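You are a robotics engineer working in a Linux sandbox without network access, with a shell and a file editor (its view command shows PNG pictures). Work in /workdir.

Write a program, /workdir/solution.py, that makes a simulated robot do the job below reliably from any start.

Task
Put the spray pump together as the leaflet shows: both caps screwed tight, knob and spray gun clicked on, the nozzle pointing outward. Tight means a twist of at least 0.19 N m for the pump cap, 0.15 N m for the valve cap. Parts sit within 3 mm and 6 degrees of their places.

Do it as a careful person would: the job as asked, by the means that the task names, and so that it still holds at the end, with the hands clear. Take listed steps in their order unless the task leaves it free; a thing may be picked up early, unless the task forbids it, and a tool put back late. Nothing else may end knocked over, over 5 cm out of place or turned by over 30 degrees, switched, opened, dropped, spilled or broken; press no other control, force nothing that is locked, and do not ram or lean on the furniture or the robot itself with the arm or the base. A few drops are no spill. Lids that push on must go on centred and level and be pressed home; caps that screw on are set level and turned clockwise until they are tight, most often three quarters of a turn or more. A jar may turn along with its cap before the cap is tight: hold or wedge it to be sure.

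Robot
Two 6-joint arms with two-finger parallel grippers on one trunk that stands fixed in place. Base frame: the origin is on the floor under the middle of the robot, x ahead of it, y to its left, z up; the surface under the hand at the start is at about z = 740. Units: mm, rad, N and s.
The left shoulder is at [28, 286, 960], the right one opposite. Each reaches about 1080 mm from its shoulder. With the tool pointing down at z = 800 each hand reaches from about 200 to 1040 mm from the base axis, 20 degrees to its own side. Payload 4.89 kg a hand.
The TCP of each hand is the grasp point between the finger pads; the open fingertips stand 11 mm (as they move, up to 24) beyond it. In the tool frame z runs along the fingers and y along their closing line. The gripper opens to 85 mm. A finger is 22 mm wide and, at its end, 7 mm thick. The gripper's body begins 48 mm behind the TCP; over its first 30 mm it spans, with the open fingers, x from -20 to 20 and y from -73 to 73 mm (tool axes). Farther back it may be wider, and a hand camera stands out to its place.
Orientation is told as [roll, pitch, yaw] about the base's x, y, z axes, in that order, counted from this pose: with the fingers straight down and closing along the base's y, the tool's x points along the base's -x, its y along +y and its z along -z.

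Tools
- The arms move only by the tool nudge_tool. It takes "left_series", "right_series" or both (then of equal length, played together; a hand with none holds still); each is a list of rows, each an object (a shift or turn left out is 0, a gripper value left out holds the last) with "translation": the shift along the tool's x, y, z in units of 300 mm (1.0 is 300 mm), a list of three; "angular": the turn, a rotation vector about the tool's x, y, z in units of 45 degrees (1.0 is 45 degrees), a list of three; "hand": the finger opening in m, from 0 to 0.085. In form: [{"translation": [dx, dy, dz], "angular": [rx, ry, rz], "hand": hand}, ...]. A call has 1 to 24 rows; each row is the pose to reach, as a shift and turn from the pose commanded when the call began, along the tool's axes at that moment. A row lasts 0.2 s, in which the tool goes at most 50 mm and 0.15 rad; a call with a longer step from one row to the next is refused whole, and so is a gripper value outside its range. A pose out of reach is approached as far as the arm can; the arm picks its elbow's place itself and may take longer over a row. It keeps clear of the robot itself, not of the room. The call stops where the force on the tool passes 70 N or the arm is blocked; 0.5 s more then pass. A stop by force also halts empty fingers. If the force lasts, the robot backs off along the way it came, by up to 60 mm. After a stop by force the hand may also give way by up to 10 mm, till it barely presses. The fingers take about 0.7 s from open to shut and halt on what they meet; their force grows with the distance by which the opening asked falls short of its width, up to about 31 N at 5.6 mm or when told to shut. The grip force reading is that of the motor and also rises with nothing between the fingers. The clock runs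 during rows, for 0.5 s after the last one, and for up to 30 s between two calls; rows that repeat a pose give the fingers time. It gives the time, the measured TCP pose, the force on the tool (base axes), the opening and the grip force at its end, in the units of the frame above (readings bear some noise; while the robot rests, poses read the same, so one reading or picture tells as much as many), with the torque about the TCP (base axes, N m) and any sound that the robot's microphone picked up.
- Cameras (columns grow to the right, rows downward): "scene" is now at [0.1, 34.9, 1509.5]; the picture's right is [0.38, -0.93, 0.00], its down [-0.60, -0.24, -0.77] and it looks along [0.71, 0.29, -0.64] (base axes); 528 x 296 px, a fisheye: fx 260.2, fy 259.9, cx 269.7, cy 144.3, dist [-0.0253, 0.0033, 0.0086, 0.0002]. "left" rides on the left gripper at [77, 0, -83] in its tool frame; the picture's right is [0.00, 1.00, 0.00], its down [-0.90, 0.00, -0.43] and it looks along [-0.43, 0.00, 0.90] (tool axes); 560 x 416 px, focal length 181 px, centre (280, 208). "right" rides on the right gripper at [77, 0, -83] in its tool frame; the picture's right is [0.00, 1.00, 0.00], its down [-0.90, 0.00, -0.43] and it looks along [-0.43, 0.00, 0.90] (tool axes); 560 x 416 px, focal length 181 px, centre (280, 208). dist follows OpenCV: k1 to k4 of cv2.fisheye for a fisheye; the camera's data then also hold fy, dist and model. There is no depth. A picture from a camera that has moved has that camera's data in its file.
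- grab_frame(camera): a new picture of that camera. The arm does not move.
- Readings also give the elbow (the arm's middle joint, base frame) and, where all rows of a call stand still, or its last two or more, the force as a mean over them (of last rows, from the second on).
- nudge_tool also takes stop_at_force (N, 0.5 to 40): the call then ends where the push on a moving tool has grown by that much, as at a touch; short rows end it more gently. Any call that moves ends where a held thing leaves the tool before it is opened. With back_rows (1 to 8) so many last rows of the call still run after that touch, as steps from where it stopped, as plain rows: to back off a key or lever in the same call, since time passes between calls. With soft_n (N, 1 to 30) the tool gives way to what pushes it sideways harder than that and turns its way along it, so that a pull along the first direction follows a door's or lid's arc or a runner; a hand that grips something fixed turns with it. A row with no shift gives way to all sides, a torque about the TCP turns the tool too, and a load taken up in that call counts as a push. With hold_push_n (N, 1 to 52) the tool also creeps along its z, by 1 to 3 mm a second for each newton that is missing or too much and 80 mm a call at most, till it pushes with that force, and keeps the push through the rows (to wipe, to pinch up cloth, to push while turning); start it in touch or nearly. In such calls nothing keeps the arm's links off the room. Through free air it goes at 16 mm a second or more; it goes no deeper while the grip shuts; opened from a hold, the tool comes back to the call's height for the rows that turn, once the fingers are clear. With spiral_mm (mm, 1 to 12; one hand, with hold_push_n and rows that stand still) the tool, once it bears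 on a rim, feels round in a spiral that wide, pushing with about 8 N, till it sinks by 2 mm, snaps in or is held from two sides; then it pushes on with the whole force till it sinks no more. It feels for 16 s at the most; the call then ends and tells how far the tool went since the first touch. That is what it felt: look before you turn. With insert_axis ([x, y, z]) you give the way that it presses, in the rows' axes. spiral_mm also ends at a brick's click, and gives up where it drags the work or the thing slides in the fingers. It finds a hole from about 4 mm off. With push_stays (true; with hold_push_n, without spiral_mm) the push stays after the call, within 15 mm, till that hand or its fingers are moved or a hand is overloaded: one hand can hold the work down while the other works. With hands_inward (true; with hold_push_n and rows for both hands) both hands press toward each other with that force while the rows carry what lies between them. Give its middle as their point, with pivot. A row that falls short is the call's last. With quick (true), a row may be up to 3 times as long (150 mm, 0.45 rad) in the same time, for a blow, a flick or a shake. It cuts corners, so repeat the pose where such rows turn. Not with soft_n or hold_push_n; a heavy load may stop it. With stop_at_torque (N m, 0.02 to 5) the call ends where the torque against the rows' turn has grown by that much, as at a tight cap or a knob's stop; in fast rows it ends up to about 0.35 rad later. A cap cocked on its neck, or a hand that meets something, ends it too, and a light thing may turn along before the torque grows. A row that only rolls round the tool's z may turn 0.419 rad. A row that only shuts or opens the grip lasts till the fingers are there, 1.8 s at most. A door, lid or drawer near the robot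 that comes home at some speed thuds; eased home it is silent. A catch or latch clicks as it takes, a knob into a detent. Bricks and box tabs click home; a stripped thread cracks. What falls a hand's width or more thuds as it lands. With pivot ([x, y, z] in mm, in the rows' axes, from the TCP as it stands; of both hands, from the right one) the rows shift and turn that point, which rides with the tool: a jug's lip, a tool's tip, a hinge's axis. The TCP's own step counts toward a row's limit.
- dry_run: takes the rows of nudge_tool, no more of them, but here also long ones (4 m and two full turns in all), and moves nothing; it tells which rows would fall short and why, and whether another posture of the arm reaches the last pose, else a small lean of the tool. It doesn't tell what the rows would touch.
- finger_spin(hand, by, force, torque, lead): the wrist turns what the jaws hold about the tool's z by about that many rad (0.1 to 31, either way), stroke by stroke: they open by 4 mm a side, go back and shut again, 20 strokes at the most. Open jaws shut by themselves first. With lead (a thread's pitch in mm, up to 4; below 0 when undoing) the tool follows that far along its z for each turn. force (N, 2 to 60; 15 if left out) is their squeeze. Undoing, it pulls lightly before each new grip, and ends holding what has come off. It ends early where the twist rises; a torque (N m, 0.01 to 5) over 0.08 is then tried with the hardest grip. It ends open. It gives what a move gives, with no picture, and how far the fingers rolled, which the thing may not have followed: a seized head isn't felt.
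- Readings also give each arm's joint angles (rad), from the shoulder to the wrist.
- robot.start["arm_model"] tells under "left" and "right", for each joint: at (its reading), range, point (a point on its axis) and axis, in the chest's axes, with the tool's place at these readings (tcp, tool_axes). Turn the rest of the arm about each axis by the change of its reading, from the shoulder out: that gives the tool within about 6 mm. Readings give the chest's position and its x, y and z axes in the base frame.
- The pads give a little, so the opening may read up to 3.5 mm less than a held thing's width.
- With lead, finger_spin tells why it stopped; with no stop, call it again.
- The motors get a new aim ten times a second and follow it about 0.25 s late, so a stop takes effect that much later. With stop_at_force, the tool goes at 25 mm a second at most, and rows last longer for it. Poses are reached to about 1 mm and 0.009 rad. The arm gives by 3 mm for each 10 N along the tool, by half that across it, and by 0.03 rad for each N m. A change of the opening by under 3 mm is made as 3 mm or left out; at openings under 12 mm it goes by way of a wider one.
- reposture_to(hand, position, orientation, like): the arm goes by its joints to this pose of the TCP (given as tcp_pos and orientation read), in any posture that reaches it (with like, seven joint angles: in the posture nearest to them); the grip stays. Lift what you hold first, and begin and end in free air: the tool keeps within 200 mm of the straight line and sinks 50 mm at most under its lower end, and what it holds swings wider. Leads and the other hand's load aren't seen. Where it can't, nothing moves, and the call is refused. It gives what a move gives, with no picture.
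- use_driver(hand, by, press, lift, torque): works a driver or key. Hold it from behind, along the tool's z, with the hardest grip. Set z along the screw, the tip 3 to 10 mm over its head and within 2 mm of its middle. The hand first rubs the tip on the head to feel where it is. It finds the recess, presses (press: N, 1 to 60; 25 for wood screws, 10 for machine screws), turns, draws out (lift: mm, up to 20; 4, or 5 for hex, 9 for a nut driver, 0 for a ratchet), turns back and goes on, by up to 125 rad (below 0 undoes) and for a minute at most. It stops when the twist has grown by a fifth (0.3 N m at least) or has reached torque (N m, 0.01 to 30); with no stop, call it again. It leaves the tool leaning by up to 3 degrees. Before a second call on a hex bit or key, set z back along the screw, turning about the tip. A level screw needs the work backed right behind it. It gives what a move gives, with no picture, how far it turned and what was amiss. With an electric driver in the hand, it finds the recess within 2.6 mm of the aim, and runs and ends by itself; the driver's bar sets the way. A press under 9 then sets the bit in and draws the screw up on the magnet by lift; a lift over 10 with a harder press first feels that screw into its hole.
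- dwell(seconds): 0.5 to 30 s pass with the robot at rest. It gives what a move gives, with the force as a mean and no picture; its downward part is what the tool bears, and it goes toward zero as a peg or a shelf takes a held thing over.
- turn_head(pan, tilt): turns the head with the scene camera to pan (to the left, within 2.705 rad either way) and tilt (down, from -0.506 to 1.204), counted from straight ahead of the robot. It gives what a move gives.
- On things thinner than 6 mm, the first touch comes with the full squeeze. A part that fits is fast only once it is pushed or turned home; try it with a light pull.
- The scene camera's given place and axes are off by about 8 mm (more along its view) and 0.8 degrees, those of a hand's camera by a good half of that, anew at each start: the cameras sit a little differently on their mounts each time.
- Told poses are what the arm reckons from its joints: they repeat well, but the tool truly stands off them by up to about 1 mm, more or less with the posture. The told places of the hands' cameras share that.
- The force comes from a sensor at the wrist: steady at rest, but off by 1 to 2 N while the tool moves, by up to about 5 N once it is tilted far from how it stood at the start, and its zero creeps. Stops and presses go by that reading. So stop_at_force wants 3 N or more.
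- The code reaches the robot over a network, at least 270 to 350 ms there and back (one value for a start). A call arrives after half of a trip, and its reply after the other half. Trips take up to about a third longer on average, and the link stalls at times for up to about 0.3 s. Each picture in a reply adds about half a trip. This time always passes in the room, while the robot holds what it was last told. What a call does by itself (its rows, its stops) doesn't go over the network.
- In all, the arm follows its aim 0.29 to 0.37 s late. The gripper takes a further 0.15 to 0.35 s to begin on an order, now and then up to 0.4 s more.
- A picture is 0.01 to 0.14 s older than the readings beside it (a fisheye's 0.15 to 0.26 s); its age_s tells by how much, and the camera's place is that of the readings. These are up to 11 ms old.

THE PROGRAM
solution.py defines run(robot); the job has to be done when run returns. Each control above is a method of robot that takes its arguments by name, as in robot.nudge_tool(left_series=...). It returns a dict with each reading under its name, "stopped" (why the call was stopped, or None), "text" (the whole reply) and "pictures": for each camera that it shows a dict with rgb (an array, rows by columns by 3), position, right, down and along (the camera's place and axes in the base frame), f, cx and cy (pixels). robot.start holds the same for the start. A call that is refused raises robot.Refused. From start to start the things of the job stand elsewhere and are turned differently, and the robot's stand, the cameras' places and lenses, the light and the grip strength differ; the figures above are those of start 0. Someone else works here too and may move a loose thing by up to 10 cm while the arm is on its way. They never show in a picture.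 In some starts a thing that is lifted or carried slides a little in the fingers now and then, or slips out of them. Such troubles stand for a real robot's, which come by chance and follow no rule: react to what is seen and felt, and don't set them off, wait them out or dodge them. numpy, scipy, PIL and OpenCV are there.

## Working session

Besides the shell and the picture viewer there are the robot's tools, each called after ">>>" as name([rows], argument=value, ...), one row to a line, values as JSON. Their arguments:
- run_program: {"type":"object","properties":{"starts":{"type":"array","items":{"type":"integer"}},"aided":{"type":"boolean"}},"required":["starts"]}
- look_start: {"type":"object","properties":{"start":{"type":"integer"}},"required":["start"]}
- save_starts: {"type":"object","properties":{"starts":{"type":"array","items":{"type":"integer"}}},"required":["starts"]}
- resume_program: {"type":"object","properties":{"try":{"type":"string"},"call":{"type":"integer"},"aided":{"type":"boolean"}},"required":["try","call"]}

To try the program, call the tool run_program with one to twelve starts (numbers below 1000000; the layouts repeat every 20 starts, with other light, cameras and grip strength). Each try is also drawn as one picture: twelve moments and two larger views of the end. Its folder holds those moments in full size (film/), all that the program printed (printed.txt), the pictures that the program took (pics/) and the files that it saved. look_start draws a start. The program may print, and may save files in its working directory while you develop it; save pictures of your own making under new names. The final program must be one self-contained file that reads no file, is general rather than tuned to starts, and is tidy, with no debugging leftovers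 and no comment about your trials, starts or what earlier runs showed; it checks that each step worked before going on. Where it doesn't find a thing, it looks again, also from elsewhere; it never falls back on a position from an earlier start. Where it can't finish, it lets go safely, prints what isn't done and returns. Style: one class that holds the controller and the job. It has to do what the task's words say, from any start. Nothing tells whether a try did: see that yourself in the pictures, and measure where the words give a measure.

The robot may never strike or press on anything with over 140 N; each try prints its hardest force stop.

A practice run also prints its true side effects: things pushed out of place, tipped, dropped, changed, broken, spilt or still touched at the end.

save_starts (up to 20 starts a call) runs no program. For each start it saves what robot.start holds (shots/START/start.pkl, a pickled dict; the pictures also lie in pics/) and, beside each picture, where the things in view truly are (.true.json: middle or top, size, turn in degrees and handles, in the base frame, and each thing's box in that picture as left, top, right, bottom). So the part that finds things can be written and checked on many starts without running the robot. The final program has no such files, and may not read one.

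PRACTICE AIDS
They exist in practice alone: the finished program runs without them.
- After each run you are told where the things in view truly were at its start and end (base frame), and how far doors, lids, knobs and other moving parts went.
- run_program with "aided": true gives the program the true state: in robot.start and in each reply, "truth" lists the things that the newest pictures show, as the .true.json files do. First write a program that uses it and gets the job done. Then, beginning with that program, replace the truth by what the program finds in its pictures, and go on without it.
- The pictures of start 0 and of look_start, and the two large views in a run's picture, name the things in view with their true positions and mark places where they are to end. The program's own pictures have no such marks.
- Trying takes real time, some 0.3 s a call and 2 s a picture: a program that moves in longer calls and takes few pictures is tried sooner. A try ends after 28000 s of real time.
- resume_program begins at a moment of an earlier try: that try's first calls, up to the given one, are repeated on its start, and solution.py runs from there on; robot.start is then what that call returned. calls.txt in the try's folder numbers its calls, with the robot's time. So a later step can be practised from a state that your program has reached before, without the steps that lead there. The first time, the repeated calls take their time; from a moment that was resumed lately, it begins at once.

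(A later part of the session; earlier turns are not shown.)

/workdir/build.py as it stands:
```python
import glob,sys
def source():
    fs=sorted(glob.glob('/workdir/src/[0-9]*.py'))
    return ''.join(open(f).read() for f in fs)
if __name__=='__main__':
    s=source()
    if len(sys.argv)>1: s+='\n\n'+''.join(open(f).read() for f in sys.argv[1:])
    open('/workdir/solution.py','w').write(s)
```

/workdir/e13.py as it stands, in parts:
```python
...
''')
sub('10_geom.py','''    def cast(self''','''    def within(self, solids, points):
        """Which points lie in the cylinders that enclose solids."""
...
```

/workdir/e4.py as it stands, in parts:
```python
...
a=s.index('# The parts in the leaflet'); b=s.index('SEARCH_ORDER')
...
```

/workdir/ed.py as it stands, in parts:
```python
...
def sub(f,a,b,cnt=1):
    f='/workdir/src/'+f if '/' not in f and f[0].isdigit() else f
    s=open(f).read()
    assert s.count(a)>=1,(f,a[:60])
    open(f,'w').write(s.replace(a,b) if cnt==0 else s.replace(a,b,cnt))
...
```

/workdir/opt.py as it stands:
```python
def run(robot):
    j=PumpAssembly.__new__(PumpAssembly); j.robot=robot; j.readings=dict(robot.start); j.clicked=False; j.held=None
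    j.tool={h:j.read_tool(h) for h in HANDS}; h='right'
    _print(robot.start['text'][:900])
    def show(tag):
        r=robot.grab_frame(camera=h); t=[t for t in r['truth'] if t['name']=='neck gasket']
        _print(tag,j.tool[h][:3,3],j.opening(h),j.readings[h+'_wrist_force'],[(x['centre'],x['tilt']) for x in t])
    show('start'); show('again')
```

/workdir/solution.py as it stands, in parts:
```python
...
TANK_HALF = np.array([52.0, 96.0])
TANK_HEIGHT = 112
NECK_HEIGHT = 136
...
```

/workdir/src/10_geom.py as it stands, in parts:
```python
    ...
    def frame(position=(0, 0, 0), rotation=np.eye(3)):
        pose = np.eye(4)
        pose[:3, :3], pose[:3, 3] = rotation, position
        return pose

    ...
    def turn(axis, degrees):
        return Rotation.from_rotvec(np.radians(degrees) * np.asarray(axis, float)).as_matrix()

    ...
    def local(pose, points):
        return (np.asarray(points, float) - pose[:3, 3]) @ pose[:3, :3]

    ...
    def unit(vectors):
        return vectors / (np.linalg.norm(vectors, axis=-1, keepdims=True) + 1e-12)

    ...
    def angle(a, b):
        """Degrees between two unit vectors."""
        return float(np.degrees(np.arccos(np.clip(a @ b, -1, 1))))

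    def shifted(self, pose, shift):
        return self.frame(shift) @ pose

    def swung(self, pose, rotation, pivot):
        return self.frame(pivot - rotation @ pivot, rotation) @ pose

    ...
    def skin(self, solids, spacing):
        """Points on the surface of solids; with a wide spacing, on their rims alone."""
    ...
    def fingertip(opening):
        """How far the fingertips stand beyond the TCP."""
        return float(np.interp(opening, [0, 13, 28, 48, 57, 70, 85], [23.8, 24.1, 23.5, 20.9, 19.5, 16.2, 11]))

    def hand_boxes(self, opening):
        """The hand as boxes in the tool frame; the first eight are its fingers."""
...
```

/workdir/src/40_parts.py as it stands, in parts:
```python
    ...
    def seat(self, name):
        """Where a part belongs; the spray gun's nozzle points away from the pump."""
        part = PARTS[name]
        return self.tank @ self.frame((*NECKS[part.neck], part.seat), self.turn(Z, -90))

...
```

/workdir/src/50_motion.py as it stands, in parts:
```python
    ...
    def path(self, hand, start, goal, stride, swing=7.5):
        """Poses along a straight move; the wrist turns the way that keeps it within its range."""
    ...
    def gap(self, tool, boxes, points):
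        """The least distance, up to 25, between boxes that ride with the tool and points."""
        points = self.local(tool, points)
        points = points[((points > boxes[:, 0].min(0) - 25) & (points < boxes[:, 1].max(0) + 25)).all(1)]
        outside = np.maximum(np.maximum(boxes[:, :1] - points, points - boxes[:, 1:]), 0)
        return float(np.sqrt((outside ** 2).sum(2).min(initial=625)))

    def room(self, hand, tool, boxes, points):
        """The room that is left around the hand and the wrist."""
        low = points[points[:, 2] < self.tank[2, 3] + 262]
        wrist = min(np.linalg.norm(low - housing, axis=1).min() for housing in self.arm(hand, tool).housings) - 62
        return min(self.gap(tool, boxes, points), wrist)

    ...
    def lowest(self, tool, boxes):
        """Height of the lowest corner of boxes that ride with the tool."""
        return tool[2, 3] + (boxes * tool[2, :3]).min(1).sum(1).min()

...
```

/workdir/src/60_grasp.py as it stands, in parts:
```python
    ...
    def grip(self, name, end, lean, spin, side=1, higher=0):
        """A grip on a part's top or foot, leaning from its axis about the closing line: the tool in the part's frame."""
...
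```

```bash
cd /workdir; cat src/60_grasp.py
```

```text
    # ---------------------------------------------------------------- grasping

    def grip(self, name, end, lean, spin, side=1, higher=0):
        """A grip on a part's top or foot, leaning from its axis about the closing line: the tool in the part's frame."""
        width, tips, offset = getattr(PARTS[name], end)
        rotation = self.turn(Z, spin) @ (FINGERS_DOWN if end == "top" else np.eye(3)) @ self.turn(Y, lean)
        bite = min(max(width / 2 - 2.5, 3), 12) if abs(lean) > 45 else 7
        back = higher + bite * np.cos(np.radians(lean)) + 11 * abs(np.sin(np.radians(lean)))
        position = (tips + (back if end == "top" else -back)) * Z + rotation @ (0, side * offset, bite - self.fingertip(width))
        return Record(end=end, lean=lean, width=width, offset=side * offset, tool=self.frame(position, rotation))

    def approach_boxes(self, width, opening):
        """What the hand sweeps as it comes in along its axis and shuts."""
        boxes = np.vstack([self.hand_boxes(min(opening, 85)), self.hand_boxes(width)[:8]])
        boxes[:, 0, 2] = -290
        return boxes

    def fouls(self, name, grip):
        """Whether the hand would meet the spray gun's nozzle or, in a makeshift grip, more of a part than it should."""
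        body, *nozzle = self.solids(name, np.eye(4))
        if nozzle and self.gap(grip.tool, self.hand_boxes(grip.width + 18), self.skin(nozzle, 4)) < 2:
            return True
        return not (grip.end or grip.offset or self.gap(grip.tool, self.hand_boxes(grip.width + 3), self.skin([body], 6)))

    def grasp_options(self, name, pose, fine):
        """Grips that come at a resting part from above and serve to fit it, each with a measure of its awkwardness."""
        part = PARTS[name]
        leans = {sign * lean for sign in (1, -1) for lean in ((0, 6, 12, 18, 25, 32) if fine else (0, 12, 25))}
        rises = {0, np.clip(part.length - part.top[1] - 7, 0, 9)} if fine else {0}
        ways = ([("top", lean, rise) for lean in leans for rise in rises]
                + [("foot", sign * lean, 0) for sign in (1, -1) for lean in (90, 78, 65, 30)])
        for (end, lean, rise), spin, side in product(ways, self.spins(pose, 5 if fine else 15), self.sides(name)):
            slant = abs(lean) if end == "top" else 120 - abs(lean)
            yield 0.2 * rise + 0.2 * slant, self.grip(name, end, lean, spin, side, rise)

    def makeshift_options(self, name, pose):
        """Grips that only serve to bring a part into the open: from any side, off its middle or by its two ends."""
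        part, leans = PARTS[name], range(-36, 37, 12) if name == "gasket" else range(-132, 133, 12)
        places = [("foot", shift) for shift in ((0, -22, 22, 36) if part.length > 99 else (0, 6))]
        places += [("top", 0)] if name != "barrel" else []
        for (end, shift), lean, spin, side in product(places, leans, self.spins(pose, 10), self.sides(name)):
            grip = self.grip(name, end, lean, spin, side, shift)
            grip.end = None
            yield 22 + 0.05 * abs(shift), grip
        depth = {"gasket": -15, "pump cap": -14}.get(name, 3)
        for spin, flip in product(self.spins(pose, 6) if part.length < 70 else (), (90, -90)):
            rotation = self.turn(Z, spin) @ self.turn(X, flip)
            tool = self.frame(part.length / 2 * Z + rotation[:, 2] * (depth - self.fingertip(part.length)), rotation)
            yield 22, Record(end=None, lean=0, width=part.length, offset=0, tool=tool)

    @staticmethod
    def spins(pose, step):
        """Turns about a part's axis, beginning with one that lays the closing line level."""
        level = pose[2, :3] if abs(pose[2, 2]) < 0.998 else pose[0, :3]
        return np.degrees(np.arctan2(level[1], level[0])) + np.arange(0, 360, step)

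    @staticmethod
    def sides(name):
        """The gasket is taken by its wall, with either finger inside."""
        return (1, -1) if name == "gasket" else (1,)

    def from_above(self, name, pose, options):
        """The grips that keep the tool steep enough, the handiest first."""
        kept = []
        for effort, grip in options:
            tool = pose @ grip.tool
            tilt, skew = self.angle(-Z, tool[:3, 2]), abs(90 - self.angle(Z, tool[:3, 1]))
            if tilt < 37 and not self.fouls(name, grip):
                kept.append((effort + 0.15 * tilt + 0.1 * skew, grip))
        return sorted(kept, key=lambda option: option[0])

    def hand_for(self, pose):
        """The hand on a pose's side of the tank; the other one is moved out of its way."""
        hand = "left" if self.local(self.tank, pose[:3, 3])[1] > 0 else "right"
        self.park(OTHER[hand])
        return hand

    def sunk(self, tool, boxes):
        """How far the fingers must be raised to stay off the ground."""
        corners = self.box_skin(tool, boxes[::4], 1e3)
        return (self.ground(corners) + 1.2 - corners[:, 2]).max()

    def plan_grasp(self, name, shunned):
        """The hand, grip and opening that leave the most room, with the least lean; None if there is no room."""
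        pose = self.loose[name]
        hand, best = self.hand_for(pose), Record(cost=np.inf, room=0)
        points = self.obstacles(hand, name)
        points = points[np.linalg.norm(points - pose[:3, 3], axis=1) < 450]
        for options in (self.grasp_options(name, pose, False), self.grasp_options(name, pose, True),
                        self.makeshift_options(name, pose)):
            for effort, grip in self.from_above(name, pose, options):
                level = pose @ grip.tool
                effort += (0.012 * abs(self.arm(hand, level).twist)
                           + 6 * sum(np.abs(level[:3, :3] - old[:3, :3]).max() < 0.4 for old in shunned))
                for spare in () if effort - 20 > best.cost else (16,) if name == "gasket" else (20, 10):
                    sunk = max(self.sunk(level, self.hand_boxes(w)[:8]) for w in (grip.width, grip.width + spare))
                    if sunk > 3:
                        continue
                    tool = self.shifted(level, max(sunk, 0) * Z)
                    boxes = self.approach_boxes(grip.width, grip.width + spare)
                    room = self.clearance(hand, tool, boxes, points)
                    for up in (30, 60, 90, 120) if room > 1 and self.angle(-Z, tool[:3, 2]) > 3 else ():
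                        room = min(room, self.clearance(hand, self.shifted(tool, up * Z), boxes, points))
                    cost = effort + 3 * (spare == 10) - 0.5 * min(room, 10) - 3 * min(room, 5)
                    if room > 1 and cost < best.cost:
                        best = Record(cost=cost, hand=hand, grip=grip, own=np.linalg.inv(pose) @ tool, room=room,
                                      opening=grip.width + spare, boxes=boxes)
            if best.room > 4:
                break
        return best if np.isfinite(best.cost) else None

    def plan_shove(self, name, hand):
        """Where shut fingertips can come down beside a part, and the way in which they can push it into the open."""
        solids, points = self.solids(name, self.loose[name]), self.obstacles(hand, name)
        skin, boxes = self.skin(solids, 4), self.approach_boxes(0, 0)
        low, middle = skin[:, 2].min(), skin.mean(0)
        points = points[np.linalg.norm(points - middle, axis=1) < 450]
        around, best = points[points[:, 2] > low + 3], Record(merit=-np.inf)
        for heading in range(0, 360, 15):
            way, aside = self.turn(Z, heading).T[:2]
            blocked = [self.within(solids, around - step * way).sum() for step in range(0, 33, 4)]
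            if max(blocked) > blocked[0] + 2:
                continue
            gain = min(cKDTree(around).query(skin + 32 * way)[0].min(), 25) + 4 * way @ self.tank[:3, 0]
            for height, offset, yaw, lean in product({low + 3, middle[2] - 2}, (0, 8, -8), range(0, 360, 90),
                                                     (0, 20, -20)):
                merit = gain - 0.1 * abs(lean) - 0.3 * abs(offset)
                if merit + 12 < best.merit:
                    continue
                rotation = self.turn(Z, heading + yaw) @ self.turn(Y, lean) @ FINGERS_DOWN
                tips = np.r_[middle[:2], height + 0.2 * abs(lean)] + offset * aside
                tool = self.frame(tips - self.fingertip(0) * rotation[:, 2], rotation)
                while self.gap(tool, boxes, skin) < 3:
                    tool = self.shifted(tool, -4 * way)
                room = min(self.clearance(hand, self.shifted(tool, shift), boxes, points)
                           for shift in (0 * way, 18 * way, 36 * way, 50 * Z, 100 * Z))
                merit += 2 * min(room, 6)
                if room > 1.5 and merit > best.merit and self.sunk(tool, self.hand_boxes(0)[:8]) < 1:
                    best = Record(merit=merit, tool=tool, way=way)
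        if np.isinf(best.merit) or name in self.engaged:
            raise RuntimeError("there is no room to grasp it")
        return best

    def shove(self, name):
        """Pushes a part that cannot be grasped where it lies a little way aside."""
        hand = self.hand_for(self.loose[name])
        self.distrust(name)
        plan = self.plan_shove(name, hand)
        self.travel(hand, self.raised(plan.tool, self.hand_boxes(0), CLEAR_HEIGHT), 0)
        self.go(hand, self.shifted(plan.tool, 25 * Z), stride=20)
        if not self.feel(hand, plan.tool, 4):
            self.feel(hand, self.shifted(plan.tool, 36 * plan.way), 6, 3)
        self.go(hand, self.shifted(self.tool[hand], 40 * Z - 3 * plan.way), stride=12)

    def stands_still(self, name, plan, views):
        """Looks again on the way to a part and sharpens its pose; false if the plan no longer holds."""
        before = self.loose[name]
        self.review(views[-1:], [name])
        if self.loose[name] is not before or not self.is_known(name):
            return False
        others = self.surroundings(name)
        self.sightings[name] = self.sightings.get(name, [])[-4:] + views[-1:]
        found = self.refine(name, before, views, others)
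        if found.merit < (CERTAIN if name in self.disturbed else SURE):
            found = self.search(name, self.sightings[name], True, before)
            found = self.refine(name, before if found.pose is None else found.pose, views, others)
        if found.merit < FOUND - 0.05:
            if len(views) > 1:
                self.distrust(name)
            return len(views) == 1
        self.loose[name] = found.pose
        change = np.linalg.inv(before) @ found.pose
        turned = Rotation.from_matrix(change[:3, :3]).magnitude()
        return (np.linalg.norm(change[:3, 3]) < 8 and turned < 0.2
                and self.clearance(plan.hand, found.pose @ plan.own, plan.boxes, self.obstacles(plan.hand, name))
                > min(plan.room, 4) - 1.5)

    def is_home(self, name, pose):
        """Whether a part sits in or on its neck, fastened or not."""
        own, part = np.linalg.inv(self.seat(name)) @ pose, PARTS[name]
        x, y, top = self.place(own, part.length * Z)
        return (np.hypot(x, y) < 3.5 and -3 < top - part.length < 3 + part.touch - part.seat
                and self.angle(own[:3, 2], Z) < 5)

    def nozzle_error(self, name, pose):
        """Degrees by which the spray gun's nozzle is turned from pointing outward; zero for the round parts."""
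        own = np.linalg.inv(self.seat(name)) @ pose
        return np.degrees(np.arctan2(own[1, 0], own[0, 0])) if name == "spray gun" else 0.0

    def pick(self, name):
        """Finds a part and grasps it; leaves it if it turns out to sit in its place and needs no push."""
        shunned = []
        for _ in range(2 * ATTEMPTS):
            if not self.is_known(name):
                self.recall(name)
            pose = self.loose[name]
            if self.is_home(name, pose) and name not in self.felt and (
                    not hasattr(PARTS[name], "clicks")
                    or self.clicked and abs(self.nozzle_error(name, pose)) < NOZZLE_SLACK):
                return
            plan = self.plan_grasp(name, shunned) if len(shunned) < 3 else None
            if plan is None:
                shunned = []
                self.shove(name)
                continue
            hand = plan.hand
            reach = self.local(plan.own, self.skin(self.solids(name, np.eye(4)), 200))[:, 2].min()
            back = self.frame((reach - self.fingertip(plan.opening) - 12) * Z)
            self.travel(hand, self.raised(pose @ plan.own @ back, plan.boxes, CLEAR_HEIGHT + 25), plan.opening)
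            views = [self.look(hand)]
            if not self.stands_still(name, plan, views):
                continue
            self.go(hand, self.loose[name] @ plan.own @ back, plan.opening, 20)
            views.append(self.look(hand))
            if not self.stands_still(name, plan, views):
                continue
            goal = self.loose[name] @ plan.own
            self.move(hand, goal @ back, 12, rest=1)
            self.feel(hand, goal, 4)
            arrived = np.linalg.norm((self.tool[hand] - goal)[:3, 3]) < 2.5
            if arrived and not self.has_left(name, [self.look(hand)]):
                self.set_opening(hand, 0)
                if abs(self.opening(hand) - plan.grip.width) < 4:
                    self.take(name, hand, plan.grip, self.loose.pop(name))
                    if plan.grip.end:
                        return
                    self.set_down()
                    continue
                self.set_opening(hand, plan.opening)
                self.distrust(name)
            shunned.append(goal)
            self.sightings.pop(name, None)
            self.go(hand, goal @ back, stride=12)
        raise RuntimeError("it could not be grasped")

    def recall(self, name):
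        """Looks for a part around the place where it was last known, then everywhere."""
        views = []
        if name in self.loose:
            hand, (x, y, _) = self.hand_for(self.loose[name]), self.local(self.tank, self.loose[name][:3, 3])
            views = [self.look_from(hand, np.clip(x + dx, -110, 130), y + dy * SIDE[hand])
                     for dx, dy in ((0, 50), (90, -30))]
            self.review(views, [name])
        if not self.is_known(name):
            self.survey([name], views)
        if not self.is_known(name):
            self.misses.clear()
            raise RuntimeError("it was not found")

    def take(self, name, hand, grip, pose):
        """Notes a part as held: shutting has centred it between the pads and squared it to them."""
        own = np.linalg.inv(self.tool[hand]) @ pose
        if grip.end:
            pinch = self.place(own, self.place(grip.tool, (0, -grip.offset, self.fingertip(grip.width) - 7)) * Z)
            axis, squared = own[:3, 2], self.unit(own[:3, 2] * (1, 0, 1))
            own = self.swung(own, self.turn(self.unit(np.cross(axis, squared)), self.angle(axis, squared)), pinch)
            own = self.shifted(own, (-grip.offset - pinch[1]) * Y)
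        self.held = Record(name=name, hand=hand, end=grip.end, pose=own, width=self.opening(hand),
                           upward=Z if grip.end == "top" else pose[2, :3])
        self.felt.pop(name, None)
        self.sightings.pop(name, None)
        self.disturbed.add(name)

    def measure_held(self, views, doubt=False):
        """Fits the held part's pose in the fingers; tells whether it has slid or swung.

        It is expected to slide out along the fingers; other slips are looked for in doubt or where nothing fits."""
        held, tool, view = self.held, self.tool[self.held.hand], views[0]
        pivot, pose = self.place(tool, (0, 0, self.fingertip(held.width) - 7)), tool @ held.pose
        sway, spin = (6, 1) if held.end == "foot" else (2 if held.name == "gasket" else 0.6, 6)

        def fitted(start, unlikely, across=0.4):
            found, support = self.fit(lambda p: self.solids(held.name, p), start, views,
                                      (across, 0.7, 1.2, sway, 0.5, spin), tool[:3, :3], pivot)
            colour = self.likeness(view, self.solids(held.name, found), ()).score
            return Record(pose=found, merit=support + 0.4 * colour - unlikely)

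        trials = [fitted(self.shifted(pose, z * tool[:3, 2]), 0.06 * (z > 0) + 0.01 * z) for z in (0, 4, 8)]
        points, _, normals = self.contour(view, self.solids(held.name, pose))
        if len(points) > 10 and (doubt or max(trial.merit for trial in trials) < 0.6):
            slips = np.array(list(product(np.arange(-9, 9.1, 1.5), np.arange(-9, 16, 1.5), np.arange(-30, 31, 2.5))))
            turns = Rotation.from_rotvec(slips[:, 2:] * tool[:3, 1], degrees=True).as_matrix()
            shifts = slips[:, :1] * tool[:3, 0] + slips[:, 1:2] * tool[:3, 2]
            moved = (points[::2] - pivot) @ turns.transpose(0, 2, 1) + (pivot + shifts)[:, None]
            unlikely = 0.1 + 0.004 * np.abs(slips[:, 2]) + 0.004 * np.linalg.norm(shifts, axis=1)
            merit = self.edge_merit(view, self.project(view, moved), normals[::2]) - unlikely
            trials += [fitted(self.shifted(self.swung(pose, turns[k], pivot), shifts[k]), unlikely[k], 1.2)
                       for k in np.argsort(-merit)[:15:3]]
        best = max(trials, key=lambda trial: trial.merit)
        held.pose = np.linalg.inv(tool) @ best.pose
        return best is not trials[0]

    # ---------------------------------------------------------------- passing a part from hand to hand

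    def plan_handover(self):
        """Where the hands meet, leaning toward each other, so that the free one can grip the part's top."""
        name, giver = self.held.name, self.held.hand
        taker, own = OTHER[giver], np.linalg.inv(self.held.pose)
        giving = self.box_skin(own, self.hand_boxes(self.opening(giver)), 4)
        points = self.obstacles(giver)
        points = points[points[:, 2] < self.tank[2, 3] + 262]
        here = self.local(self.tank, self.tool[giver][:3, 3])
        spots = [self.place(self.tank, (-30, np.sign(here[1]) * y, z)) for z in (110, 150, 190) for y in (230, 290)]
        closing = np.degrees(np.arctan2(own[1, 1], own[0, 1])) - 90
        best = Record(cost=np.inf)
        for lean, spin, side, higher in product((0, -25, 25), closing + np.arange(0, 360, 15),
                                                self.sides(name), (0, 2, 4, 6, 9)):
            grip = self.grip(name, "top", lean, spin, side, higher)
            apart = self.angle(own[:3, 2], grip.tool[:3, 2])
            boxes = self.approach_boxes(grip.width, grip.width + 16)
            effort = 0.2 * abs(lean) + 0.6 * higher + 4 * abs(own[:3, 1] @ grip.tool[:3, 1]) + 0.1 * max(apart - 90, 0)
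            if (effort > best.cost or apart > 135 or PARTS[name].top[1] + higher > PARTS[name].length - 4
                    or self.fouls(name, grip) or self.gap(grip.tool, boxes, giving) < 2.5):
                continue
            down, across = self.unit(own[:3, 2] + grip.tool[:3, 2]), self.unit(own[:3, 2] - grip.tool[:3, 2])
            for (rank, spot), azimuth in product(enumerate(spots), (0, 20, -20)):
                toward = self.turn(Z, azimuth) @ Y * -SIDE[giver]
                rotation = np.array([-Z, toward, np.cross(-Z, toward)]).T @ [down, across, np.cross(down, across)]
                pose = self.frame(spot - rotation @ own[:3, 3], rotation)
                twists = [abs(self.arm(h, pose @ t).twist) for h, t in ((giver, own), (taker, grip.tool))]
                cost = effort + 0.3 * rank + 0.03 * abs(azimuth) + 0.004 * sum(twists)
                if cost < best.cost and all(self.clearance(h, self.shifted(pose @ t, up * Z), b, points) > 20
                                            for h, t, b in ((giver, own, self.bulk(giver)), (taker, grip.tool, boxes))
                                            for up in (0, 50)):
                    best = Record(cost=cost, pose=pose, grip=grip)
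        if np.isinf(best.cost):
            raise RuntimeError("the other hand has no room to take it")
        return best

    def hand_over(self):
        """Passes a part that is held by its foot to the other hand, which grips its top."""
        name, giver = self.held.name, self.held.hand
        taker = OTHER[giver]
        for _ in range(3):
            plan = self.plan_handover()
            planned = self.held.pose
            self.travel(giver, plan.pose @ np.linalg.inv(planned))
            views = [self.look(giver)]
            self.measure_held(views)
            if np.linalg.norm(self.middle(name, self.held.pose) - self.middle(name, planned)) < 2:
                break
        grip, pose = plan.grip, self.tool[giver] @ self.held.pose
        back = self.frame((PARTS[name].top[1] - PARTS[name].length - 16) * Z)
        self.travel(taker, pose @ grip.tool @ back @ self.frame(-70 * Z), grip.width + 16)
        self.go(taker, pose @ grip.tool @ back, stride=15)
        views.insert(0, self.look(taker))
        self.measure_held(views, True)
        pose = self.tool[giver] @ self.held.pose
        pose = self.fit(lambda p: self.solids(name, p), pose, views[:1], (1.5, 1.5, 1, 1.5, 1.5, 3), pose[:3, :3],
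                        self.middle(name, pose), reaches=(5, 3, 2, 1.5, 1.2))[0]
        self.move(taker, pose @ grip.tool @ back, 12, rest=1)
        self.feel(taker, pose @ grip.tool, 4)
        if np.linalg.norm((self.tool[taker] - pose @ grip.tool)[:3, 3]) < 3:
            self.set_opening(taker, 0)
        if abs(self.opening(taker) - grip.width) > 4:
            self.set_opening(taker, grip.width + 16)
            self.go(taker, self.tool[taker] @ back @ self.frame(-70 * Z), stride=15)
            raise RuntimeError("the other hand missed it")
        self.take(name, taker, grip, pose)
        self.set_opening(giver, self.opening(giver) + 16)
        self.go(giver, self.tool[giver] @ self.frame(-90 * Z), stride=15)
        self.park(giver)
```

```bash
cd /workdir; cat src/70_job.py
```

```text
    # ---------------------------------------------------------------- fitting the parts

    def mouth_xy(self, name):
        """Where the neck, or the last part that stands up from it, takes the named part."""
        below = {"piston": "barrel", "pump cap": "piston", "knob": "piston"}.get(name)
        if below is None:
            return self.seat(name)[:2, 3]
        return self.place(self.tank @ self.fitted[below], PARTS[below].length * Z)[:2]

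    def plan_seating(self):
        """The turn about its own axis in which the held part goes home with the most room for the hand."""
        name, hand, own = self.held.name, self.held.hand, np.linalg.inv(self.held.pose)
        points, boxes = self.obstacles(hand), self.approach_boxes(self.opening(hand), self.opening(hand) + 15)
        points = points[np.linalg.norm((points - self.seat(name)[:3, 3])[:, :2], axis=1) > 26]

        def merit(rotation):
            tool = self.frame(self.seat(name)[:3, 3], rotation) @ own
            return min(self.clearance(hand, tool, boxes, points), 10) - 0.01 * abs(self.arm(hand, tool).twist)

        turns = [self.seat(name)[:3, :3] @ self.turn(Z, spin) for spin in range(0, 1 if name == "spray gun" else 360, 10)]
        return max(turns, key=merit)

    def peril(self, a, b):
        """How much harm it may do if a part falls on the straight way between two places."""
        x, y, z = self.local(self.tank, np.linspace(a, b, 12)).T
        over_tank = (np.abs(x) < TANK_HALF[0] + 15) & (np.abs(y) < TANK_HALF[1] + 15)
        harm = (1 + (z / 70) ** 2) * (1 + 1.5 * over_tank + 1.0 * (x < -60)) + 40 * (np.hypot(x, y) < 35)
        return np.linalg.norm(b - a) * harm.mean()

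    def carry(self, goal):
        """Takes the held part to a pose over its neck: low over the board, and up only beside the tank."""
        hand, own = self.held.hand, self.held.pose
        boxes, points, part = self.bulk(hand), self.obstacles(hand), self.tool[hand] @ own
        here, there = self.local(self.tank, part[:3, 3]), self.local(self.tank, goal[:3, 3])
        front, flank, back = ((x, 150 * np.sign(here[1])) for x in (-105, 0, 100))
        before, behind = (-105, there[1]), (100, there[1])
        ways = [[before], [front, before], [flank], [front, flank], [behind], [back, behind], [front, back, behind]]
        routes = [[goal]]
        for way, turned in product(ways, (goal, part) if part[2, 2] > 0.99 else (goal,)):
            routes.append([self.frame(self.place(self.tank, (*xy, 0)), turned[:3, :3]) for xy in way]
                          + [self.frame(self.place(self.tank, (*way[-1], there[2])), goal[:3, :3]), goal])

        def risk(route):
            tools = [self.tool[hand]]
            for stop in route:
                tools += self.crossing(hand, tools[-1], stop @ np.linalg.inv(own), boxes, points)
            feet = [(tool @ own)[:3, 3] for tool in tools]
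            return (sum(map(self.peril, feet[:-1], feet[1:])) + 30 * len(route)
                    + 1e5 * sum(not self.arm(hand, tool).reaches for tool in tools[1:]))

        for stop in min(routes, key=risk):
            self.travel(hand, stop @ np.linalg.inv(own), down=stop is goal)

    def insert(self):
        """Lowers the held part into or onto its neck until it rests there."""
        name, hand = self.held.name, self.held.hand
        part, floor = PARTS[name], self.tank[2, 3]
        rotation = self.plan_seating()
        slack = min((part.mouth - part.touch) / 2, 7)

        def tool_at(height):
            return self.frame((*self.mouth_xy(name), floor + height), rotation) @ np.linalg.inv(self.held.pose)

        def foot(tool):
            return (tool @ self.held.pose)[2, 3] - floor

        self.carry(self.frame((*self.mouth_xy(name), floor + part.mouth + 22), rotation))
        for attempt in range(3):
            for _ in range(3):
                view = self.look(hand)
                slid = self.measure_held([view], attempt > 0)
                if self.hollowness(name, view.tool @ self.held.pose, [view]) < -0.5:
                    self.held.pose, self.held.upward = self.held.pose @ self.frame(part.length * Z, self.turn(X, 180)), -Z
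                    raise RuntimeError("it is held upside down")
                self.follow_tank([view], self.solids(name, view.tool @ self.held.pose))
                if not slid:
                    break
                self.go(hand, tool_at(part.mouth + 22), stride=12)
            self.aim(hand, tool_at(part.mouth + 8), self.held.pose[:3, 3])
            for _ in range(3):
                self.feel(hand, self.shifted(self.tool[hand], (part.touch - 5 - foot(self.tool[hand])) * Z), 5, 4)
                before = foot(self.tool[hand])
                if before < part.touch + 2.5:
                    return
                if foot(self.press(hand, 9, spiral_mm=3 + attempt)) > before - 1.5:
                    break
            if foot(self.tool[hand]) < part.touch + slack:
                return
            self.go(hand, self.shifted(self.tool[hand], (part.mouth + 22 - foot(self.tool[hand])) * Z), stride=12)
        raise RuntimeError("it does not go in")

    def click_on(self):
        """Turns the held part the right way round on its neck, pushes until it clicks and lets go."""
        name, hand = self.held.name, self.held.hand
        self.engaged.add(name)
        pose = self.tool[hand] @ self.held.pose
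        error = self.nozzle_error(name, pose)
        if abs(error) > 2:
            self.move(hand, self.swung(self.tool[hand], self.turn(Z, -error), pose[:3, 3]), stop_at_torque=0.3)
        for force in (22, 32, 42):
            if not self.clicked:
                self.press(hand, force)
        self.release()
        if not self.clicked:
            raise RuntimeError("it did not click")

    def release(self):
        """Lets go of the held part and lifts the hand clear of it."""
        name, hand = self.held.name, self.held.hand
        self.loose[name], self.held = self.tool[hand] @ self.held.pose, None
        self.set_opening(hand, self.opening(hand) + 15)
        top = self.skin(self.solids(name, self.loose[name]), 200)[:, 2].max()
        self.go(hand, self.raised(self.tool[hand], self.bulk(hand), top + 15 - self.tank[2, 3]), stride=12)

    def sound_out(self, name, height):
        """Feels whether a part sits on its neck with its foot at that height; pushes a loose fit home."""
        hand, part = self.active_hand(), PARTS[name]
        pose = self.frame((*self.mouth_xy(name), self.tank[2, 3] + height), self.seat(name)[:3, :3])
        top, yaw = self.place(pose, part.length * Z), self.arm(hand, self.tool[hand]).yaw
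        self.loose[name] = pose
        if np.linalg.norm(self.tool[hand][:2, 3] - top[:2]) > 30:
            self.travel(hand, self.upright_tool(top + 65 * Z, yaw))
        rise = self.feel_rise(hand, top, part.probe, yaw)
        if 1.2 < rise < 9 and not hasattr(part, "tight"):
            self.press(hand, 12)
            rise = self.feel_rise(hand, top, part.probe, yaw)
        self.go(hand, self.shifted(self.tool[hand], 30 * Z), stride=12)
        self.loose[name] = self.shifted(pose, max(rise, 0) * Z)
        return rise

    def check_height(self, name, height):
        rise = self.sound_out(name, height)
        if not -3 < rise < HEIGHT_SLACK + (height > PARTS[name].seat):
            self.felt[name] = rise
            self.doubtful.add(name)
            raise RuntimeError("it stands too high" if rise > 0 else "it is not in its place")

    def inspect(self, name):
        """Looks from two sides at a part that is home; returns its pose."""
        hand, part = self.active_hand(), PARTS[name]
        pose = self.loose[name] = self.frame((*self.mouth_xy(name), self.seat(name)[2, 3]), self.seat(name)[:3, :3])
        above = self.place(pose, (part.length + 50) * Z)
        above[2] = max(above[2], self.skin(self.fixed_solids(self.tank), 200)[:, 2].max() + 35)
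        arm, views = self.arm(hand, self.tool[hand]), []
        for yaw in (arm.yaw, arm.yaw - 100 * (1 if arm.twist > 0 else -1)):
            self.travel(hand, self.upright_tool(above, yaw), 85)
            views.append(self.look(hand))
        self.follow_tank(views, self.solids(name, pose))
        others, felt, best = self.surroundings(name), hasattr(part, "probe"), Record(support=-1)
        for rise, spin in [(0, 0)] if felt else product((0, 4, 8, 13), (0, -12, 12)):
            start = self.frame((*self.mouth_xy(name), pose[2, 3] + rise), self.turn(Z, spin) @ pose[:3, :3])
            found, support = self.fit(lambda p: self.solids(name, p), start, views,
                                      (0.8, 0.8, 0.3 if felt else 2, 0.7, 0.7, 8),
                                      pivot=self.place(start, part.length * Z), others=others)
            if support > best.support + 0.01:
                best = Record(support=support, pose=found)
        colour, flipped = (self.agreement(name, p, views, others)[0] for p in (best.pose, self.flipped(name, pose)))
        if flipped > colour + 0.25:
            self.loose[name] = self.flipped(name, pose)
            raise RuntimeError("it is upside down")
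        if felt:
            return best.pose if best.support > 0.45 and self.is_home(name, best.pose) else pose
        self.loose[name] = best.pose
        if (best.support < 0.45 or colour < 0.2 or not self.is_home(name, best.pose)
                or abs(self.nozzle_error(name, best.pose)) > NOZZLE_SLACK):
            self.doubtful.add(name)
            raise RuntimeError("it does not sit in its place")
        return best.pose

    def grip_cap(self, name):
        """Grips a cap that sits on its neck, with the tool's axis on the neck's."""
        hand, part = self.active_hand(), PARTS[name]
        width, tips, _ = part.top
        foot = np.r_[self.seat(name)[:2, 3], self.loose[name][2, 3]]
        grip = self.upright_tool(foot + (tips + self.fingertip(width)) * Z, self.arm(hand, self.tool[hand]).yaw)
        self.travel(hand, self.shifted(grip, (part.length - tips + 12) * Z), width + 14)
        self.aim(hand, self.shifted(grip, (part.length - tips + 6) * Z), np.zeros(3))
        self.feel(hand, grip, 4)
        self.set_opening(hand, 0)
        if abs(self.opening(hand) - width) > 3:
            raise RuntimeError("the fingers missed it")
        return hand

    def screw(self, name):
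        """Turns a cap that rests on its neck until it is tight; takes it off again if it jams on the way."""
        hand, part = self.grip_cap(name), PARTS[name]
        width, tips, _ = part.top
        self.press(hand, 6)
        self.engaged.add(name)
        for _ in range(4):
            reply = self.call("finger_spin", hand=hand, by=8.0, force=20, torque=TIGHT_MARGIN * part.tight,
                              lead=part.pitch)
            if "torque" in (reply["stopped"] or ""):
                break
        twist = self.tighten(hand, TIGHT_MARGIN * part.tight)
        self.set_opening(hand, width + 12)
        self.go(hand, self.shifted(self.tool[hand], (part.length - tips + 12) * Z), stride=12)
        rise = self.sound_out(name, part.seat)
        if rise > HEIGHT_SLACK:
            self.unscrew(name)
            raise RuntimeError("it has not gone all the way down")
        if rise < -3:
            self.engaged.discard(name)
            self.doubtful.add(name)
            raise RuntimeError("it has come off")
        if twist < 1.3 * part.tight:
            raise RuntimeError("it is not tight")

    def tighten(self, hand, torque):
        """Twists a cap on in small steps with the hardest grip; returns the most torque that it bore at rest."""
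        zero, most = self.call("dwell", seconds=0.5)[f"{hand}_ft_torque"][2], 0.0
        self.set_opening(hand, 0)
        step = 50 / max(self.opening(hand), 25)
        for _ in range(15):
            reply = self.nudge(hand, [{"angular": [0, 0, share * step / 45]} for share in (0.35, 0.7, 1, 1, 1)])
            most = max(most, reply[f"{hand}_ft_torque"][2] - zero)
            if most >= torque:
                break
        return most

    def unscrew(self, name):
        hand, part = self.grip_cap(name), PARTS[name]
        for _ in range(3):
            self.call("finger_spin", hand=hand, by=-7.0, force=30, lead=-part.pitch)
            if self.opening(hand) < part.top[0] + 2:
                grip = self.grip(name, "top", 0, 0)
                self.engaged.discard(name)
                self.loose.pop(name)
                self.take(name, hand, grip, self.tool[hand] @ np.linalg.inv(grip.tool))
                return

    def set_down(self):
        """Puts the held part down on the most open spot of the board, upright or the way it lay."""
        held, hand = self.held, self.held.hand
        self.park(OTHER[hand])
        upward = self.tool[hand][:3, :3] @ held.pose[:3, :3] @ held.upward
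        tool = self.swung(self.tool[hand], self.turn(self.unit(np.cross(upward, Z)), self.angle(upward, Z)), np.zeros(3))
        skin = self.skin(self.solids(held.name, tool @ held.pose), 200)
        low = min(skin[:, 2].min(), self.lowest(tool, self.hand_boxes(self.opening(hand) + 15)))
        tool = self.shifted(tool, -np.r_[skin.mean(0)[:2], low])
        boxes, points = self.bulk(hand, self.opening(hand) + 15), self.obstacles(hand)
        nearest = cKDTree(points[points[:, 2] < self.tank[2, 3] + CLEAR_HEIGHT, :2])

        def openness(spot):
            room = min(self.clearance(hand, self.shifted(tool, spot + up * Z), boxes, points) for up in (0, 50, 100))
            return min(nearest.query(spot[:2])[0], 100) + 8 * min(room, 15) - 0.1 * abs(self.local(self.tank, spot)[0] + 20)

        spots = [(x, y * SIDE[hand], 0) for x in range(-110, 71, 30) for y in range(120, 321, 40)]
        goal = self.shifted(tool, max(self.place(self.tank, spots), key=openness))
        self.travel(hand, self.shifted(goal, 20 * Z))
        self.feel(hand, self.shifted(goal, -12 * Z), 4, 3)
        self.release()

    def install(self, name):
        """Fits one part, from wherever it is, and checks the result."""
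        part = PARTS[name]
        if name not in self.engaged or hasattr(part, "clicks"):
            self.pick(name)
        if self.held:
            pose = self.tool[self.held.hand] @ self.held.pose
            if name not in self.engaged or np.linalg.norm((pose - self.seat(name))[:3, 3]) > 10:
                self.clicked = False
                self.engaged.discard(name)
                if self.held.end == "foot":
                    self.hand_over()
                self.insert()
            if hasattr(part, "clicks"):
                self.click_on()
            else:
                self.release()
        if hasattr(part, "tight"):
            if name not in self.engaged:
                self.check_height(name, part.touch)
            self.screw(name)
        elif hasattr(part, "probe"):
            self.check_height(name, part.seat)
        self.fitted[name] = np.linalg.inv(self.tank) @ self.inspect(name)
        del self.loose[name]
        self.clicked = False

    def recover(self):
        """Frees the hands after a setback; a held part is put down."""
        for hand in HANDS:
            if self.opening(hand) < 80 and not (self.held and self.held.hand == hand):
                self.set_opening(hand, self.opening(hand) + 12)
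        for _ in range(3):
            if self.held:
                self.attempt("putting it down", self.set_down)
        if self.held:
            self.doubtful.add(self.held.name)
            self.release()

    def attempt(self, title, step, *arguments):
        """Runs a step and tells whether it went through."""
        try:
            step(*arguments)
        except self.setbacks as setback:
            print(f"{title}: {setback}")
            return False
        return True

    def prepare(self):
        """Finds the tank and the parts."""
        self.tank = self.leaflet = None
        self.go("right", self.upright_tool((560, -430, TABLE_HEIGHT + 350)))
        views = [self.calibrate("left")]
        self.park("left")
        views.append(self.calibrate("right"))
        self.survey(list(PARTS), views)

    def build(self):
        for name in [name for name in PARTS if name not in self.fitted]:
            for _ in range(ATTEMPTS):
                if self.attempt(name, self.install, name):
                    break
                self.attempt("freeing the hands", self.recover)
            else:
                return

    def assemble(self):
        if any(self.attempt("looking round", self.prepare) for _ in range(3)):
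            self.build()
            for hand in HANDS:
                self.attempt("clearing away", self.park, hand)
        left = [name for name in PARTS if name not in self.fitted]
        print("Not done: " + ", ".join(left) if left else "The spray pump is put together.")


def run(robot):
    PumpAssembly(robot).assemble()
```

```bash
cd /workdir; cp -r src src_019; : > opt.py; python3 build.py; python3 lint.py x; awk 'length>120{print FILENAME": "FNR": "$0}' src/*.py; cat ed.py
```

```text
unused: set()
LONG 772 124
LONG 913 121
LONG 1044 123
LONG 1075 121
LONG 1080 127
LONG 1094 122
LONG 1454 122
LONG 1507 122
LONG 1671 121
LONG 1680 124
src/40_parts.py: 207:         for level, rotation in product((0, TANK_HEIGHT, NECK_HEIGHT) if (abs(over) < TANK_HALF).all() else (0,), rotations):
src/50_motion.py: 43:         turning = np.hypot(np.linalg.norm(b.lean - a.lean), b.yaw - a.yaw) * (1 + np.linalg.norm([a.lean, b.lean]) / 400)
src/50_motion.py: 174:             if all(self.lowest(pose, boxes) > self.tank[2, 3] + least - 8 and self.room(hand, pose, boxes, points) > margin
src/60_grasp.py: 4:         """A grip on a part's top or foot, leaning from its axis about the closing line: the tool in the part's frame."""
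src/60_grasp.py: 9:         position = (tips + (back if end == "top" else -back)) * Z + rotation @ (0, side * offset, bite - self.fingertip(width))
src/60_grasp.py: 23:         return not (grip.end or grip.offset or self.gap(grip.tool, self.hand_boxes(grip.width + 3), self.skin([body], 6)))
src/70_job.py: 20:         turns = [self.seat(name)[:3, :3] @ self.turn(Z, spin) for spin in range(0, 1 if name == "spray gun" else 360, 10)]
src/70_job.py: 73:                     self.held.pose, self.held.upward = self.held.pose @ self.frame(part.length * Z, self.turn(X, 180)), -Z
src/70_job.py: 237:         tool = self.swung(self.tool[hand], self.turn(self.unit(np.cross(upward, Z)), self.angle(upward, Z)), np.zeros(3))
src/70_job.py: 246:             return min(nearest.query(spot[:2])[0], 100) + 8 * min(room, 15) - 0.1 * abs(self.local(self.tank, spot)[0] + 20)
import re
def sub(f,a,b,cnt=1):
    f='/workdir/src/'+f if '/' not in f and f[0].isdigit() else f
    s=open(f).read()
    assert s.count(a)>=1,(f,a[:60])
    open(f,'w').write(s.replace(a,b) if cnt==0 else s.replace(a,b,cnt))
def method(name,new):
    import glob
    for f in sorted(glob.glob('/workdir/src/[0-9]*.py')):
        s=open(f).read()
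        m=re.search(r'(    @staticmethod\n)?    def '+name+r'\(.*?(?=\n    (?:def |@static|# ---)|\n\ndef |\Z)',s,re.S)
        if m:
            open(f,'w').write(s[:m.start()]+(new.strip('\n')+'\n' if new.strip() else '')+s[m.end()+(0 if new.strip() else 1):]); return
    assert 0,name
```

```bash
cd /workdir; cat > e14.py <<'EOF'
from ed import *
sub('40_parts.py','''        for level, rotation in product((0, TANK_HEIGHT, NECK_HEIGHT) if (abs(over) < TANK_HALF).all() else (0,), rotations):
''','''        levels = (0, TANK_HEIGHT, NECK_HEIGHT) if (abs(over) < TANK_HALF).all() else (0,)
        for level, rotation in product(levels, rotations):
''')
sub('50_motion.py','''        turning = np.hypot(np.linalg.norm(b.lean - a.lean), b.yaw - a.yaw) * (1 + np.linalg.norm([a.lean, b.lean]) / 400)
''','''        turning = np.hypot(np.linalg.norm(b.lean - a.lean), b.yaw - a.yaw)
        turning *= 1 + np.linalg.norm([a.lean, b.lean]) / 400
''')
sub('50_motion.py','''            if all(self.lowest(pose, boxes) > self.tank[2, 3] + least - 8 and self.room(hand, pose, boxes, points) > margin
                   for pose in [up] + self.path(hand, up, over, 20, 10)):
''','''            floor = self.tank[2, 3] + least - 8
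            if all(self.lowest(pose, boxes) > floor and self.room(hand, pose, boxes, points) > margin
                   for pose in [up] + self.path(hand, up, over, 20, 10)):
''')
sub('60_grasp.py','''"""A grip on a part's top or foot, leaning from its axis about the closing line: the tool in the part's frame."""''',
'''"""A grip on a part's top or foot that leans from its axis about the closing line, in the part's frame."""''')
sub('60_grasp.py','''        position = (tips + (back if end == "top" else -back)) * Z + rotation @ (0, side * offset, bite - self.fingertip(width))
''','''        pinch = (tips + (back if end == "top" else -back)) * Z
        position = pinch + rotation @ (0, side * offset, bite - self.fingertip(width))
''')
sub('60_grasp.py','''        return not (grip.end or grip.offset or self.gap(grip.tool, self.hand_boxes(grip.width + 3), self.skin([body], 6)))
''','''        if grip.end or grip.offset:
            return False
        return self.gap(grip.tool, self.hand_boxes(grip.width + 3), self.skin([body], 6)) == 0
''')
sub('70_job.py','''        turns = [self.seat(name)[:3, :3] @ self.turn(Z, spin) for spin in range(0, 1 if name == "spray gun" else 360, 10)]
        return max(turns, key=merit)
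''','''        spins = [0] if name == "spray gun" else range(0, 360, 10)
        return max((self.seat(name)[:3, :3] @ self.turn(Z, spin) for spin in spins), key=merit)
''')
sub('70_job.py','''                    self.held.pose, self.held.upward = self.held.pose @ self.frame(part.length * Z, self.turn(X, 180)), -Z
''','''                    self.held.pose = self.held.pose @ self.frame(part.length * Z, self.turn(X, 180))
                    self.held.upward = -Z
''')
sub('70_job.py','''        tool = self.swung(self.tool[hand], self.turn(self.unit(np.cross(upward, Z)), self.angle(upward, Z)), np.zeros(3))
''','''        tool = self.swung(self.tool[hand], self.align(upward, Z), np.zeros(3))
''')
sub('60_grasp.py','''            axis, squared = own[:3, 2], self.unit(own[:3, 2] * (1, 0, 1))
            own = self.swung(own, self.turn(self.unit(np.cross(axis, squared)), self.angle(axis, squared)), pinch)
''','''            own = self.swung(own, self.align(own[:3, 2], self.unit(own[:3, 2] * (1, 0, 1))), pinch)
''')
sub('10_geom.py','''    def shifted(self, pose, shift):
''','''    def align(self, a, b):
        """The shortest rotation that lays one unit vector on another."""
        return self.turn(self.unit(np.cross(a, b)), self.angle(a, b))

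    def shifted(self, pose, shift):
''')
sub('70_job.py','''            return min(nearest.query(spot[:2])[0], 100) + 8 * min(room, 15) - 0.1 * abs(self.local(self.tank, spot)[0] + 20)
''','''            off_middle = abs(self.local(self.tank, spot)[0] + 20)
            return min(nearest.query(spot[:2])[0], 100) + 8 * min(room, 15) - 0.1 * off_middle
''')
EOF
python3 e14.py; python3 build.py; python3 lint.py x; grep -n "# -----" solution.py; sed -n '/def follow_tank/,/def balance_white/p' solution.py; python3 build.py dev.py opt.py; python3 lint.py
```

```text
unused: set()
132:    # ---------------------------------------------------------------- geometry
280:    # ---------------------------------------------------------------- pictures
328:    # ---------------------------------------------------------------- fitting outlines to edges
449:    # ---------------------------------------------------------------- finding the tank, calibrating the cameras
570:    # ---------------------------------------------------------------- finding the parts
876:    # ---------------------------------------------------------------- moving
996:    # ---------------------------------------------------------------- keeping clear
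1079:    # ---------------------------------------------------------------- grasping
1373:    # ---------------------------------------------------------------- passing a part from hand to hand
1444:    # ---------------------------------------------------------------- fitting the parts
    def follow_tank(self, views, others=()):
        """The tank has play between its blocks: fits its place anew to what is seen on top of it."""
        tank, support = self.fit(self.fixed_solids, self.tank, views, (1.5, 1.5, 0, 0, 0, 1), others=others,
                                 reaches=(2.5, 1.5, 1.2))
        if support > 0.3:
            self.tank = tank
    # ---------------------------------------------------------------- finding the parts

    def balance_white(self, views):
unused: set()
```

```bash
cd /workdir; echo >> src/30_tank.py; python3 build.py dev.py opt.py; python3 lint.py
```

```text
unused: set()
```

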